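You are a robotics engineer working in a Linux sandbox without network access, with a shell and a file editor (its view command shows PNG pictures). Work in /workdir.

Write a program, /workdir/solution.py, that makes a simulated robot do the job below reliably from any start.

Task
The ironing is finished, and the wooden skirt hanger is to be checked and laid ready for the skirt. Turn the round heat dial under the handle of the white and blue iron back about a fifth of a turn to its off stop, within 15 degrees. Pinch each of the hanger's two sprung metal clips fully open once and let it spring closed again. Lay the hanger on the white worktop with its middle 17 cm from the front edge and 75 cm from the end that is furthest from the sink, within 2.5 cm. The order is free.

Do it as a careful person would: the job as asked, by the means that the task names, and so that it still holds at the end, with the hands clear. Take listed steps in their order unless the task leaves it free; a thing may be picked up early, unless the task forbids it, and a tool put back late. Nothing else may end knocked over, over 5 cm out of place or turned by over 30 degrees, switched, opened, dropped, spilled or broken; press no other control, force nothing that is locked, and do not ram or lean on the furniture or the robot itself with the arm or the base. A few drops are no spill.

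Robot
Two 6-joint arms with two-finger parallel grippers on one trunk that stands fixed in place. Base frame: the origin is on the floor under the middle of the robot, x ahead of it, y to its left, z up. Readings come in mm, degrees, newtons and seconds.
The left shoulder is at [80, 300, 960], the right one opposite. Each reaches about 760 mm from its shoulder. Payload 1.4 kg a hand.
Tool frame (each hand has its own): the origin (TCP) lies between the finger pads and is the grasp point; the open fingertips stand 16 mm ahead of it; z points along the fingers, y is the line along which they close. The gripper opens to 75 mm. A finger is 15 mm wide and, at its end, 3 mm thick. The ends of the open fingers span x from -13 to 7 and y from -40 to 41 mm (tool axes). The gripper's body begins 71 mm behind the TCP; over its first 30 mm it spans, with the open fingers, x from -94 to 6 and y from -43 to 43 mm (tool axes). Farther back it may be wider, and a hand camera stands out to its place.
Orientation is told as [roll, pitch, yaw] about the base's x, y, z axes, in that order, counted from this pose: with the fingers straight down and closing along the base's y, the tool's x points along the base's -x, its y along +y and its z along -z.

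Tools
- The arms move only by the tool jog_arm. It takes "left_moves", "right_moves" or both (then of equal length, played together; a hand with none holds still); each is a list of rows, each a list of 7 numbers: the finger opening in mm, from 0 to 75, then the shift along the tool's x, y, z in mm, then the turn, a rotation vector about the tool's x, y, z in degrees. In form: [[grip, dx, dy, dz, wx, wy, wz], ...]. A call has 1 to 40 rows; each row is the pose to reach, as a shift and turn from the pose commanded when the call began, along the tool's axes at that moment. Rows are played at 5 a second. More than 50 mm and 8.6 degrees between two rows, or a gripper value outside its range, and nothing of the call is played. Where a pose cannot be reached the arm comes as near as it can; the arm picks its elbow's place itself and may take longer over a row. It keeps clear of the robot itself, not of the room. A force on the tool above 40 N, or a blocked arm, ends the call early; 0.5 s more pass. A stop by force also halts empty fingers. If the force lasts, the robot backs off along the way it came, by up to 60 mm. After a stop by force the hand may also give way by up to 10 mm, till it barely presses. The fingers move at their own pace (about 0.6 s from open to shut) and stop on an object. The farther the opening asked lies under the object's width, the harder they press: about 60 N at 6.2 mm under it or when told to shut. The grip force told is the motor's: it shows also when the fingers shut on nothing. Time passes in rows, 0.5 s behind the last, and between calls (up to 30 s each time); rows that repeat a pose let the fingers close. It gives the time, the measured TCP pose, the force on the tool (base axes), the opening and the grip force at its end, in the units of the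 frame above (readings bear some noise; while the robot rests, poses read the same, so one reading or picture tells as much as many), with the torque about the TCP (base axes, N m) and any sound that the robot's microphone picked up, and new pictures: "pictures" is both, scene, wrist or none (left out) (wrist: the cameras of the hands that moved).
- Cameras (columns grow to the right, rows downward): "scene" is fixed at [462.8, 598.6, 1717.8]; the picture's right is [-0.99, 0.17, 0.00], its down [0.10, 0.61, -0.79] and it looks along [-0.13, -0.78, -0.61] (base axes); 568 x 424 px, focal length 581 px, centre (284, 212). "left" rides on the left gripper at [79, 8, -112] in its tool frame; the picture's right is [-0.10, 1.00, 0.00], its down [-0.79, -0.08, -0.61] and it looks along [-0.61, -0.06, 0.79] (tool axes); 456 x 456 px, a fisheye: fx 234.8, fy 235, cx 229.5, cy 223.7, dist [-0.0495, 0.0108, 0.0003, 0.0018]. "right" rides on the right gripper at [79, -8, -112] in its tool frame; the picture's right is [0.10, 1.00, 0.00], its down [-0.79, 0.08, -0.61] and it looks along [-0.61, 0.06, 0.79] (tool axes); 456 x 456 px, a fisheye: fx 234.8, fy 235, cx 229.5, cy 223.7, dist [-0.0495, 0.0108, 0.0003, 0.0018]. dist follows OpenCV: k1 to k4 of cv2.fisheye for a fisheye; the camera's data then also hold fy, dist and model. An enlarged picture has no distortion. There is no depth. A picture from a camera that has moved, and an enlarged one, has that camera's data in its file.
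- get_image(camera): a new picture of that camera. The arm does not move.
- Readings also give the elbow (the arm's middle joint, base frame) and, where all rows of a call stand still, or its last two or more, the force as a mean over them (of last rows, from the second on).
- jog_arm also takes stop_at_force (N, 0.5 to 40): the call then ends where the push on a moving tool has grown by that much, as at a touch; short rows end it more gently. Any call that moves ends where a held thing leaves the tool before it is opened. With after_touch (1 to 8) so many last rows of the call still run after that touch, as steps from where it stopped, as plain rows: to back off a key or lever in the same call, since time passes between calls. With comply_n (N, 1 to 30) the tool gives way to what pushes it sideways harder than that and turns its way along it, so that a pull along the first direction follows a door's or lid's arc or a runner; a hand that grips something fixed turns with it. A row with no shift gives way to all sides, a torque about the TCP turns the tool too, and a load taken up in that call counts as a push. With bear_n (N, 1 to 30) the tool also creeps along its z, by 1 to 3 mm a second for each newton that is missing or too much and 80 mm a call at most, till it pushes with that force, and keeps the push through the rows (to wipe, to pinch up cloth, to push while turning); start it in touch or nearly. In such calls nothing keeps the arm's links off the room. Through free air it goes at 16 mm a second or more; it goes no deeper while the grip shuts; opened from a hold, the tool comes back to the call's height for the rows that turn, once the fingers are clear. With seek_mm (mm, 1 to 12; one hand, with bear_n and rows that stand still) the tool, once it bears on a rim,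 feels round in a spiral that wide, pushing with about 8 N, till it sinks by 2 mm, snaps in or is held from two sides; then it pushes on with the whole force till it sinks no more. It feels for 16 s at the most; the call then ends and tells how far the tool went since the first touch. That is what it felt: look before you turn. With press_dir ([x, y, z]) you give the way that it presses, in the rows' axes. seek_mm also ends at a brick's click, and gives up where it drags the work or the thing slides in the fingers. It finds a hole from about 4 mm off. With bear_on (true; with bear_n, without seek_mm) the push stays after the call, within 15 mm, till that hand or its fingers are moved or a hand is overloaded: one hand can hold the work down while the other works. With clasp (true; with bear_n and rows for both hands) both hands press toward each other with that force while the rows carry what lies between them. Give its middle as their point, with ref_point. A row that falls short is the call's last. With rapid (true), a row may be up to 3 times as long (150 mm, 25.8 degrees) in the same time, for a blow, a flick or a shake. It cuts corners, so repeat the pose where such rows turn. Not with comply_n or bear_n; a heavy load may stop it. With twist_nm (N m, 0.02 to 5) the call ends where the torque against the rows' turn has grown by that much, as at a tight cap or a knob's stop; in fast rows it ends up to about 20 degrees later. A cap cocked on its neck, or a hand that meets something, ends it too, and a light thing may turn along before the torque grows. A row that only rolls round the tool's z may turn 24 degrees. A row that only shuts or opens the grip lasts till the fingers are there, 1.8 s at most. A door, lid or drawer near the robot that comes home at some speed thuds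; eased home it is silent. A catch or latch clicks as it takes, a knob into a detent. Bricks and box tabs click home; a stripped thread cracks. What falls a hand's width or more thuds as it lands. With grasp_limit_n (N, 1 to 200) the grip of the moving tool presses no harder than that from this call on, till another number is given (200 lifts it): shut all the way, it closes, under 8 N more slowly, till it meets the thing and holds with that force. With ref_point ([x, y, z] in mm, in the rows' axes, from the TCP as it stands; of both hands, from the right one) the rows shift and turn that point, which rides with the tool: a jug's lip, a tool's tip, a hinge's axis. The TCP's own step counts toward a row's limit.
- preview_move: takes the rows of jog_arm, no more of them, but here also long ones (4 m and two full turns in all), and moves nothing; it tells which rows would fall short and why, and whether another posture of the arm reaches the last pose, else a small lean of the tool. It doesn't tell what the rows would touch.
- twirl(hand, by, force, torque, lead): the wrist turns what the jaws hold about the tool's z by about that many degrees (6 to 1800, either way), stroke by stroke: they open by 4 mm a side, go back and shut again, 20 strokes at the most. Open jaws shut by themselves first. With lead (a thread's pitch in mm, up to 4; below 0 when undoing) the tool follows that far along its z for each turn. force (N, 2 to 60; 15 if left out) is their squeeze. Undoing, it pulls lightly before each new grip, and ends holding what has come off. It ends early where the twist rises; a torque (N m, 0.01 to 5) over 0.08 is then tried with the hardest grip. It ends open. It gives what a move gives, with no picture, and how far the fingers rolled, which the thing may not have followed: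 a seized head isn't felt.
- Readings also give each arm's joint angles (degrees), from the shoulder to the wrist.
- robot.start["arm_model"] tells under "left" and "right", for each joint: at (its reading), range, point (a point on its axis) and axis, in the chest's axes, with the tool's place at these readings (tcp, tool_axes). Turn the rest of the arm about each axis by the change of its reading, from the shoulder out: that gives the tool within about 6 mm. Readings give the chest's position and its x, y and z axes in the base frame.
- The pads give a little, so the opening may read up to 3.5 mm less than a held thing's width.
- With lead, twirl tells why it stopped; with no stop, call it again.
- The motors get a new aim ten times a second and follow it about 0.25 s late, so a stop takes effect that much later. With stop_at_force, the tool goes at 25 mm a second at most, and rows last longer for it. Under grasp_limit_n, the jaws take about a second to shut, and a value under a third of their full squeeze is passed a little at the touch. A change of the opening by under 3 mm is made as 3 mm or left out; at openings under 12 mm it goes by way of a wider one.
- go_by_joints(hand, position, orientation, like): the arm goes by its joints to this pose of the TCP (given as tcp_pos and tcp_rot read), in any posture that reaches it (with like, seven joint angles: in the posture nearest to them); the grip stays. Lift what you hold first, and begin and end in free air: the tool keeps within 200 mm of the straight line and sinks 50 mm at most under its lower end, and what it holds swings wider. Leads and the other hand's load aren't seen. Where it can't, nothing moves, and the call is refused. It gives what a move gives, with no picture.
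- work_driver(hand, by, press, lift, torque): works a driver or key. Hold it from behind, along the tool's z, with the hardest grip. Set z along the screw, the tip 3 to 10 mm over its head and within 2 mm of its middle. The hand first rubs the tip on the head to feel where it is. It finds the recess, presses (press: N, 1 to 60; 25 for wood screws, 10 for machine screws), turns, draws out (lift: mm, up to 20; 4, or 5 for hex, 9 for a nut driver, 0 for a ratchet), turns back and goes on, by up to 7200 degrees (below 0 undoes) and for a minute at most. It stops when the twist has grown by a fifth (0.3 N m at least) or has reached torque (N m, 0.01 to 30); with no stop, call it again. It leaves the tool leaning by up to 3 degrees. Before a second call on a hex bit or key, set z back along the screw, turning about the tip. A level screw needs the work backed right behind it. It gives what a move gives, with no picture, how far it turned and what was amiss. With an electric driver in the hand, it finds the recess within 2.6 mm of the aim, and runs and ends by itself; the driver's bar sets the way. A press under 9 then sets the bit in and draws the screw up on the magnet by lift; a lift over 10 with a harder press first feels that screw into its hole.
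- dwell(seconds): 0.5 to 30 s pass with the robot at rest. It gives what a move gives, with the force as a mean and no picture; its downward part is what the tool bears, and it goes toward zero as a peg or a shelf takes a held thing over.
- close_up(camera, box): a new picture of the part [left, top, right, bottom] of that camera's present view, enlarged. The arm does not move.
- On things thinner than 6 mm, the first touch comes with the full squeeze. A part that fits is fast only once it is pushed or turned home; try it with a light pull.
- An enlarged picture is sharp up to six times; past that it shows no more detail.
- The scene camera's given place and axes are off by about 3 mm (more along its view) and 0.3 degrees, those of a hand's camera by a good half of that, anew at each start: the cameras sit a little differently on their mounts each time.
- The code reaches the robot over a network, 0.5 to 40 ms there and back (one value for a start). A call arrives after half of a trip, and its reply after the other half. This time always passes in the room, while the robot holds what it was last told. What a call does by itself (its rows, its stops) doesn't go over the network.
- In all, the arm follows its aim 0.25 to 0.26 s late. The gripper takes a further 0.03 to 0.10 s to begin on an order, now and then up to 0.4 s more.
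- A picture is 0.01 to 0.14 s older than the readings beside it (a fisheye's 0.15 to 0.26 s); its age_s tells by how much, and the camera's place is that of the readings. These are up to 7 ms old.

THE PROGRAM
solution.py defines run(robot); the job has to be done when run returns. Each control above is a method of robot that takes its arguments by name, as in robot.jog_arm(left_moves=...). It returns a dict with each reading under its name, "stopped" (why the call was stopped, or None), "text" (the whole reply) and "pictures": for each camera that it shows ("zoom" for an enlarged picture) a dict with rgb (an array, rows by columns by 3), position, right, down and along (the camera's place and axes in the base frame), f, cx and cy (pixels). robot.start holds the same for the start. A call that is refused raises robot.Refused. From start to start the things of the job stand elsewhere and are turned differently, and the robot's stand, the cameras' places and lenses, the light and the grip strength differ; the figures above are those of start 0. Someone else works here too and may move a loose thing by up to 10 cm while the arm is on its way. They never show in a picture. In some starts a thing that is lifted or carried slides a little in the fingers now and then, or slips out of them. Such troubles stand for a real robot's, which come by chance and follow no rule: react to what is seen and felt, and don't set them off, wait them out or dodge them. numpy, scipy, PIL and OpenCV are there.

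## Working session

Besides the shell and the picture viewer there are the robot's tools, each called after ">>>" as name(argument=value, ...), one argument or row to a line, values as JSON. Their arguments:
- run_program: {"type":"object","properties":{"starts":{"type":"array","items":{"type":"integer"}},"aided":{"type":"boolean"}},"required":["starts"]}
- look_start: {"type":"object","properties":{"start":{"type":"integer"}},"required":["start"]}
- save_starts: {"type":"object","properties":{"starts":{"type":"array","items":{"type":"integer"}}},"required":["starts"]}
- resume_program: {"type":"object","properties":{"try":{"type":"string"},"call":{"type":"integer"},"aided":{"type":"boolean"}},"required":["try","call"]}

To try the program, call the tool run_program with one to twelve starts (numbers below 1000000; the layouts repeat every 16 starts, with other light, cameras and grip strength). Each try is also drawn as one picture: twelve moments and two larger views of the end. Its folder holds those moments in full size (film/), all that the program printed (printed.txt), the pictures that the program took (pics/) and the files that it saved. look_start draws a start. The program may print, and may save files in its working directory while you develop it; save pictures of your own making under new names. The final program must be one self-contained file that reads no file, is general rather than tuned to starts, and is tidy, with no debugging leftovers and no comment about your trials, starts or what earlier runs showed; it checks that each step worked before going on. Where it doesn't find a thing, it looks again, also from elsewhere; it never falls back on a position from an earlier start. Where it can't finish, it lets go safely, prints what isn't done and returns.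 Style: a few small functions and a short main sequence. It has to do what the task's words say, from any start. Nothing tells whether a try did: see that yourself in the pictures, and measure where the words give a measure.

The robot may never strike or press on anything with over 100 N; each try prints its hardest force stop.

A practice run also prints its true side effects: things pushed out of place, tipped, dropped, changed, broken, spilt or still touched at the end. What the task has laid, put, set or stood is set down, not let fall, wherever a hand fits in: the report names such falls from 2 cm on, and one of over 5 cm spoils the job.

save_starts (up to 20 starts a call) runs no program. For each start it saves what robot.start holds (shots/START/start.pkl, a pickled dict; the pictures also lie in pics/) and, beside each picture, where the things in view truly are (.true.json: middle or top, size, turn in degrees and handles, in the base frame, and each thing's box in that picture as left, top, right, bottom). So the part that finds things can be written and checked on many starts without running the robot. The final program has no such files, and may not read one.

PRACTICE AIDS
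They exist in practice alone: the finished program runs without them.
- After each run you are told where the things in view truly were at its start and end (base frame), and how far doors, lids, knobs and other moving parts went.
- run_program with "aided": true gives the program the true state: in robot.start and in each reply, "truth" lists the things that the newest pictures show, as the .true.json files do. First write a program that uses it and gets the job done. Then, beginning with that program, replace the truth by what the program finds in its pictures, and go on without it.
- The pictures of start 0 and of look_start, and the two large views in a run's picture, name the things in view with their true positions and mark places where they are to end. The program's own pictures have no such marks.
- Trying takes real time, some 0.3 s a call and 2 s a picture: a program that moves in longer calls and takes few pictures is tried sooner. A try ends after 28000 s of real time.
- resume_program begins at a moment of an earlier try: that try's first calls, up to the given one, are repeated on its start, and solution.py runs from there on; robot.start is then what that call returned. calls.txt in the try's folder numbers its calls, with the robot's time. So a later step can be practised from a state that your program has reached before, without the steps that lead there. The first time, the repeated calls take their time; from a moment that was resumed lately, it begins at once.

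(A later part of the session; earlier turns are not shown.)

>>> run_program(
  starts=[1032,322,329,342,12],
)

```text
start 1032: the program ran to its end; ended at 313 s after 160 calls; force stops 0; side effects: none; picture: runs/042_start1032/film.png
truly, at the start (base frame, mm): steam iron heat dial middle [575.0, -571.0, 1018.0], turned to 70.0 degrees (shut 0.0, open 270.0); skirt hanger left clip middle [565.0, -177.0, 923.0], turned to -0.0 degrees (shut 0.0, open 22.0); skirt hanger right clip middle [345.0, -177.0, 923.0], turned to -0.0 degrees (shut 0.0, open 22.0); skirt hanger middle [455.0, -198.0, 916.0], turned -180.0 degrees; white worktop top [480.0, -150.0, 910.0], turned -180.0 degrees; washer programme dial middle [299.0, 170.0, 754.0], turned to 0.0 degrees (shut 0.0, open 300.0); washer start button middle [305.0, 373.0, 730.0], slid to -0.0 (shut 0.0, open 3.0); washer extra rinse button middle [305.0, 417.0, 730.0], slid to -0.0 (shut 0.0, open 3.0); washer spin speed button middle [305.0, 461.0, 730.0], slid to -0.0 (shut 0.0, open 3.0); steam iron middle [569.0, -569.0, 1035.0], turned 160.0 degrees; detergent drawer middle [367.0, 610.0, 736.0], slid to 0.0 (shut 0.0, open 150.0); steam iron cord middle [621.0, -638.0, 918.0]; handkerchief middle [718.0, 422.0, 918.0], its own corners [[817.0, 533.0, 919.0], [610.0, 518.0, 918.0], [619.0, 311.0, 918.0], [826.0, 324.0, 918.0]], 100% lying open
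truly, at the end (base frame, mm): steam iron heat dial middle [575.0, -571.0, 1018.0], turned to 0.0 degrees (shut 0.0, open 270.0); skirt hanger left clip middle [583.0, 12.0, 923.0], turned to -0.0 degrees (shut 0.0, open 22.0); skirt hanger right clip middle [393.0, 124.0, 923.0], turned to -0.0 degrees (shut 0.0, open 22.0); skirt hanger middle [478.0, 50.0, 916.0], turned 150.0 degrees; white worktop top [480.0, -150.0, 910.0], turned -180.0 degrees; washer spin speed button middle [305.0, 461.0, 730.0], slid to -0.0 (shut 0.0, open 3.0); washer extra rinse button middle [305.0, 417.0, 730.0], slid to -0.0 (shut 0.0, open 3.0); washer start button middle [305.0, 373.0, 730.0], slid to -0.0 (shut 0.0, open 3.0); detergent drawer middle [367.0, 610.0, 736.0], slid to 0.0 (shut 0.0, open 150.0); steam iron middle [569.0, -569.0, 1035.0], turned 160.0 degrees; boiler mains switch middle [211.0, -687.0, 1101.0], turned to 10.0 degrees (shut -10.0, open 10.0)
truly, parts that move: steam iron heat dial turns from 0 (shut) to 270 (open) degrees: 70 at the start, -0 to 70 on the way, 0 at the end; skirt hanger left clip turns from 0 (shut) to 22 (open) degrees: -0 at the start, -0 to 22 on the way, -0 at the end; skirt hanger right clip turns from 0 (shut) to 22 (open) degrees: -0 at the start, -0 to 22 on the way, -0 at the end; washer programme dial turns from 0 (shut) to 300 (open) degrees: 0 at the start, 0 to 0 on the way, 0 at the end; washer start button slides from 0 (shut) to 3 (open) mm: -0 at the start, -0 to -0 on the way, -0 at the end; washer extra rinse button slides from 0 (shut) to 3 (open) mm: -0 at the start, -0 to -0 on the way, -0 at the end; washer spin speed button slides from 0 (shut) to 3 (open) mm: -0 at the start, -0 to -0 on the way, -0 at the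 end; detergent drawer slides from 0 (shut) to 150 (open) mm: 0 at the start, 0 to 0 on the way, 0 at the end
Trouble in the step 'lay the hanger in its place': the hanger is no longer where it was seen

start 322: the program ran to its end; ended at 265 s after 141 calls; force stops 0; side effects: none; picture: runs/042_start322/film.png
truly, at the start (base frame, mm): steam iron heat dial middle [575.0, -421.0, 1018.0], turned to 70.0 degrees (shut 0.0, open 270.0); skirt hanger left clip middle [576.0, -85.0, 923.0], turned to -0.0 degrees (shut 0.0, open 22.0); skirt hanger right clip middle [356.0, -85.0, 923.0], turned to -0.0 degrees (shut 0.0, open 22.0); skirt hanger middle [466.0, -106.0, 916.0], turned -180.0 degrees; white worktop top [480.0, 0.0, 910.0], turned -180.0 degrees; washer programme dial middle [299.0, 320.0, 754.0], turned to 0.0 degrees (shut 0.0, open 300.0); washer start button middle [305.0, 523.0, 730.0], slid to -0.0 (shut 0.0, open 3.0); washer extra rinse button middle [305.0, 567.0, 730.0], slid to -0.0 (shut 0.0, open 3.0); steam iron middle [569.0, -419.0, 1035.0], turned 160.0 degrees; washer spin speed button middle [305.0, 611.0, 730.0], slid to -0.0 (shut 0.0, open 3.0); steam iron cord middle [621.0, -488.0, 918.0]; detergent drawer middle [367.0, 760.0, 736.0], slid to 0.0 (shut 0.0, open 150.0)
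truly, at the end (base frame, mm): steam iron heat dial middle [575.0, -421.0, 1018.0], turned to 0.0 degrees (shut 0.0, open 270.0); skirt hanger left clip middle [589.0, 200.0, 923.0], turned to -0.0 degrees (shut 0.0, open 22.0); skirt hanger right clip middle [375.0, 251.0, 923.0], turned to -0.0 degrees (shut 0.0, open 22.0); skirt hanger middle [478.0, 205.0, 916.0], turned 167.0 degrees; white worktop top [480.0, 0.0, 910.0], turned -180.0 degrees; boiler mains switch middle [211.0, -537.0, 1101.0], turned to 10.0 degrees (shut -10.0, open 10.0); steam iron middle [569.0, -419.0, 1035.0], turned 160.0 degrees; washer start button middle [305.0, 523.0, 730.0], slid to -0.0 (shut 0.0, open 3.0); washer extra rinse button middle [305.0, 567.0, 730.0], slid to -0.0 (shut 0.0, open 3.0); washer programme dial middle [299.0, 320.0, 754.0], turned to 0.0 degrees (shut 0.0, open 300.0); steam iron cord middle [621.0, -488.0, 918.0]
truly, parts that move: steam iron heat dial turns from 0 (shut) to 270 (open) degrees: 70 at the start, -0 to 70 on the way, 0 at the end; skirt hanger left clip turns from 0 (shut) to 22 (open) degrees: -0 at the start, -0 to 22 on the way, -0 at the end; skirt hanger right clip turns from 0 (shut) to 22 (open) degrees: -0 at the start, -0 to 22 on the way, -0 at the end; washer programme dial turns from 0 (shut) to 300 (open) degrees: 0 at the start, 0 to 0 on the way, 0 at the end; washer start button slides from 0 (shut) to 3 (open) mm: -0 at the start, -0 to -0 on the way, -0 at the end; washer extra rinse button slides from 0 (shut) to 3 (open) mm: -0 at the start, -0 to -0 on the way, -0 at the end; washer spin speed button slides from 0 (shut) to 3 (open) mm: -0 at the start, -0 to -0 on the way, -0 at the end; detergent drawer slides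 from 0 (shut) to 150 (open) mm: 0 at the start, 0 to 0 on the way, 0 at the end
Trouble in the step 'lay the hanger in its place': the hanger is no longer where it was seen

start 329: the program ran to its end; ended at 208 s after 110 calls; force stops 0; side effects: none; picture: runs/042_start329/film.png
truly, at the start (base frame, mm): steam iron heat dial middle [575.0, -521.0, 1018.0], turned to 70.0 degrees (shut 0.0, open 270.0); skirt hanger left clip middle [567.0, -176.0, 923.0], turned to -0.0 degrees (shut 0.0, open 22.0); skirt hanger right clip middle [347.0, -176.0, 923.0], turned to -0.0 degrees (shut 0.0, open 22.0); skirt hanger middle [457.0, -197.0, 916.0], turned -180.0 degrees; white worktop top [480.0, -100.0, 910.0], turned -180.0 degrees; boiler mains switch middle [211.0, -637.0, 1101.0], turned to 10.0 degrees (shut -10.0, open 10.0); washer programme dial middle [299.0, 220.0, 754.0], turned to 0.0 degrees (shut 0.0, open 300.0); washer start button middle [305.0, 423.0, 730.0], slid to -0.0 (shut 0.0, open 3.0); washer extra rinse button middle [305.0, 467.0, 730.0], slid to -0.0 (shut 0.0, open 3.0); steam iron middle [569.0, -519.0, 1035.0], turned 160.0 degrees; washer spin speed button middle [305.0, 511.0, 730.0], slid to -0.0 (shut 0.0, open 3.0); steam iron cord middle [621.0, -588.0, 918.0]
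truly, at the end (base frame, mm): steam iron heat dial middle [575.0, -521.0, 1018.0], turned to 0.0 degrees (shut 0.0, open 270.0); skirt hanger left clip middle [596.0, 81.0, 923.0], turned to -0.0 degrees (shut 0.0, open 22.0); skirt hanger right clip middle [396.0, 171.0, 923.0], turned to -0.0 degrees (shut 0.0, open 22.0); skirt hanger middle [488.0, 107.0, 916.0], turned 156.0 degrees; white worktop top [480.0, -100.0, 910.0], turned -180.0 degrees; washer spin speed button middle [305.0, 511.0, 730.0], slid to -0.0 (shut 0.0, open 3.0); washer extra rinse button middle [305.0, 467.0, 730.0], slid to -0.0 (shut 0.0, open 3.0); washer start button middle [305.0, 423.0, 730.0], slid to -0.0 (shut 0.0, open 3.0); steam iron middle [569.0, -519.0, 1035.0], turned 160.0 degrees; detergent drawer middle [367.0, 660.0, 736.0], slid to 0.0 (shut 0.0, open 150.0); steam iron cord middle [621.0, -588.0, 918.0]; washer programme dial middle [299.0, 220.0, 754.0], turned to 0.0 degrees (shut 0.0, open 300.0)
truly, parts that move: steam iron heat dial turns from 0 (shut) to 270 (open) degrees: 70 at the start, -0 to 70 on the way, 0 at the end; skirt hanger left clip turns from 0 (shut) to 22 (open) degrees: -0 at the start, -0 to 22 on the way, -0 at the end; skirt hanger right clip turns from 0 (shut) to 22 (open) degrees: -0 at the start, -0 to 22 on the way, -0 at the end; boiler mains switch turns from -10 (shut) to 10 (open) degrees: 10 at the start, 10 to 10 on the way, 10 at the end; washer programme dial turns from 0 (shut) to 300 (open) degrees: 0 at the start, 0 to 0 on the way, 0 at the end; washer start button slides from 0 (shut) to 3 (open) mm: -0 at the start, -0 to -0 on the way, -0 at the end; washer extra rinse button slides from 0 (shut) to 3 (open) mm: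 -0 at the start, -0 to -0 on the way, -0 at the end; washer spin speed button slides from 0 (shut) to 3 (open) mm: -0 at the start, -0 to -0 on the way, -0 at the end

start 342: the program ran to its end; ended at 209 s after 110 calls; force stops 0; side effects: none; picture: runs/042_start342/film.png
truly, at the start (base frame, mm): steam iron heat dial middle [575.0, -571.0, 1018.0], turned to 70.0 degrees (shut 0.0, open 270.0); skirt hanger left clip middle [562.0, -155.0, 923.0], turned to -0.0 degrees (shut 0.0, open 22.0); skirt hanger right clip middle [342.0, -155.0, 923.0], turned to -0.0 degrees (shut 0.0, open 22.0); skirt hanger middle [452.0, -176.0, 916.0], turned -180.0 degrees; white worktop top [480.0, -150.0, 910.0], turned -180.0 degrees; washer programme dial middle [299.0, 170.0, 754.0], turned to 0.0 degrees (shut 0.0, open 300.0); washer start button middle [305.0, 373.0, 730.0], slid to -0.0 (shut 0.0, open 3.0); washer extra rinse button middle [305.0, 417.0, 730.0], slid to -0.0 (shut 0.0, open 3.0); washer spin speed button middle [305.0, 461.0, 730.0], slid to -0.0 (shut 0.0, open 3.0); steam iron middle [569.0, -569.0, 1035.0], turned 160.0 degrees; detergent drawer middle [367.0, 610.0, 736.0], slid to 0.0 (shut 0.0, open 150.0); steam iron cord middle [621.0, -638.0, 918.0]; handkerchief middle [718.0, 422.0, 918.0], its own corners [[817.0, 533.0, 919.0], [610.0, 518.0, 918.0], [619.0, 311.0, 918.0], [826.0, 324.0, 918.0]], 100% lying open
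truly, at the end (base frame, mm): steam iron heat dial middle [575.0, -571.0, 1018.0], turned to 0.0 degrees (shut 0.0, open 270.0); skirt hanger left clip middle [594.0, 17.0, 923.0], turned to -0.0 degrees (shut 0.0, open 22.0); skirt hanger right clip middle [404.0, 128.0, 923.0], turned to -0.0 degrees (shut 0.0, open 22.0); skirt hanger middle [489.0, 55.0, 916.0], turned 150.0 degrees; white worktop top [480.0, -150.0, 910.0], turned -180.0 degrees; washer spin speed button middle [305.0, 461.0, 730.0], slid to -0.0 (shut 0.0, open 3.0); washer extra rinse button middle [305.0, 417.0, 730.0], slid to -0.0 (shut 0.0, open 3.0); detergent drawer middle [367.0, 610.0, 736.0], slid to 0.0 (shut 0.0, open 150.0); washer start button middle [305.0, 373.0, 730.0], slid to -0.0 (shut 0.0, open 3.0); steam iron middle [569.0, -569.0, 1035.0], turned 160.0 degrees; boiler mains switch middle [211.0, -687.0, 1101.0], turned to 10.0 degrees (shut -10.0, open 10.0)
truly, parts that move: steam iron heat dial turns from 0 (shut) to 270 (open) degrees: 70 at the start, -0 to 70 on the way, 0 at the end; skirt hanger left clip turns from 0 (shut) to 22 (open) degrees: -0 at the start, -0 to 22 on the way, -0 at the end; skirt hanger right clip turns from 0 (shut) to 22 (open) degrees: -0 at the start, -0 to 22 on the way, -0 at the end; washer programme dial turns from 0 (shut) to 300 (open) degrees: 0 at the start, 0 to 0 on the way, 0 at the end; washer start button slides from 0 (shut) to 3 (open) mm: -0 at the start, -0 to -0 on the way, -0 at the end; washer extra rinse button slides from 0 (shut) to 3 (open) mm: -0 at the start, -0 to -0 on the way, -0 at the end; washer spin speed button slides from 0 (shut) to 3 (open) mm: -0 at the start, -0 to -0 on the way, -0 at the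 end; detergent drawer slides from 0 (shut) to 150 (open) mm: 0 at the start, 0 to 0 on the way, 0 at the end

start 12: the program ran to its end; ended at 253 s after 134 calls; force stops 0; side effects: none; picture: runs/042_start12/film.png
truly, at the start (base frame, mm): steam iron heat dial middle [575.0, -521.0, 1018.0], turned to 70.0 degrees (shut 0.0, open 270.0); skirt hanger left clip middle [587.0, -230.0, 923.0], turned to -0.0 degrees (shut 0.0, open 22.0); skirt hanger right clip middle [367.0, -230.0, 923.0], turned to -0.0 degrees (shut 0.0, open 22.0); skirt hanger middle [477.0, -251.0, 916.0], turned -180.0 degrees; white worktop top [480.0, -100.0, 910.0], turned -180.0 degrees; washer extra rinse button middle [305.0, 467.0, 730.0], slid to -0.0 (shut 0.0, open 3.0); washer spin speed button middle [305.0, 511.0, 730.0], slid to -0.0 (shut 0.0, open 3.0); washer start button middle [305.0, 423.0, 730.0], slid to -0.0 (shut 0.0, open 3.0); boiler mains switch middle [211.0, -637.0, 1101.0], turned to 10.0 degrees (shut -10.0, open 10.0); steam iron middle [569.0, -519.0, 1035.0], turned 160.0 degrees; detergent drawer middle [367.0, 660.0, 736.0], slid to 0.0 (shut 0.0, open 150.0); washer programme dial middle [299.0, 220.0, 754.0], turned to 0.0 degrees (shut 0.0, open 300.0); steam iron cord middle [621.0, -588.0, 918.0]
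truly, at the end (base frame, mm): steam iron heat dial middle [575.0, -521.0, 1018.0], turned to 0.0 degrees (shut 0.0, open 270.0); skirt hanger left clip middle [590.0, 68.0, 923.0], turned to -0.0 degrees (shut 0.0, open 22.0); skirt hanger right clip middle [394.0, 169.0, 923.0], turned to -0.0 degrees (shut 0.0, open 22.0); skirt hanger middle [483.0, 100.0, 916.0], turned 153.0 degrees; white worktop top [480.0, -100.0, 910.0], turned -180.0 degrees; washer spin speed button middle [305.0, 511.0, 730.0], slid to -0.0 (shut 0.0, open 3.0); washer extra rinse button middle [305.0, 467.0, 730.0], slid to -0.0 (shut 0.0, open 3.0); boiler mains switch middle [211.0, -637.0, 1101.0], turned to 10.0 degrees (shut -10.0, open 10.0); steam iron middle [569.0, -519.0, 1035.0], turned 160.0 degrees; washer start button middle [305.0, 423.0, 730.0], slid to -0.0 (shut 0.0, open 3.0); detergent drawer middle [367.0, 660.0, 736.0], slid to 0.0 (shut 0.0, open 150.0); steam iron cord middle [621.0, -588.0, 918.0]
truly, parts that move: steam iron heat dial turns from 0 (shut) to 270 (open) degrees: 70 at the start, -0 to 70 on the way, 0 at the end; skirt hanger left clip turns from 0 (shut) to 22 (open) degrees: -0 at the start, -0 to 22 on the way, -0 at the end; skirt hanger right clip turns from 0 (shut) to 22 (open) degrees: -0 at the start, -0 to 22 on the way, -0 at the end; washer extra rinse button slides from 0 (shut) to 3 (open) mm: -0 at the start, -0 to -0 on the way, -0 at the end; washer spin speed button slides from 0 (shut) to 3 (open) mm: -0 at the start, -0 to -0 on the way, -0 at the end; washer start button slides from 0 (shut) to 3 (open) mm: -0 at the start, -0 to -0 on the way, -0 at the end; boiler mains switch turns from -10 (shut) to 10 (open) degrees: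 10 at the start, 10 to 10 on the way, 10 at the end; detergent drawer slides from 0 (shut) to 150 (open) mm: 0 at the start, 0 to 0 on the way, 0 at the end
```

```bash
cd /workdir && cmp solution.py keep/final042.py && echo same
```

```text
same
```

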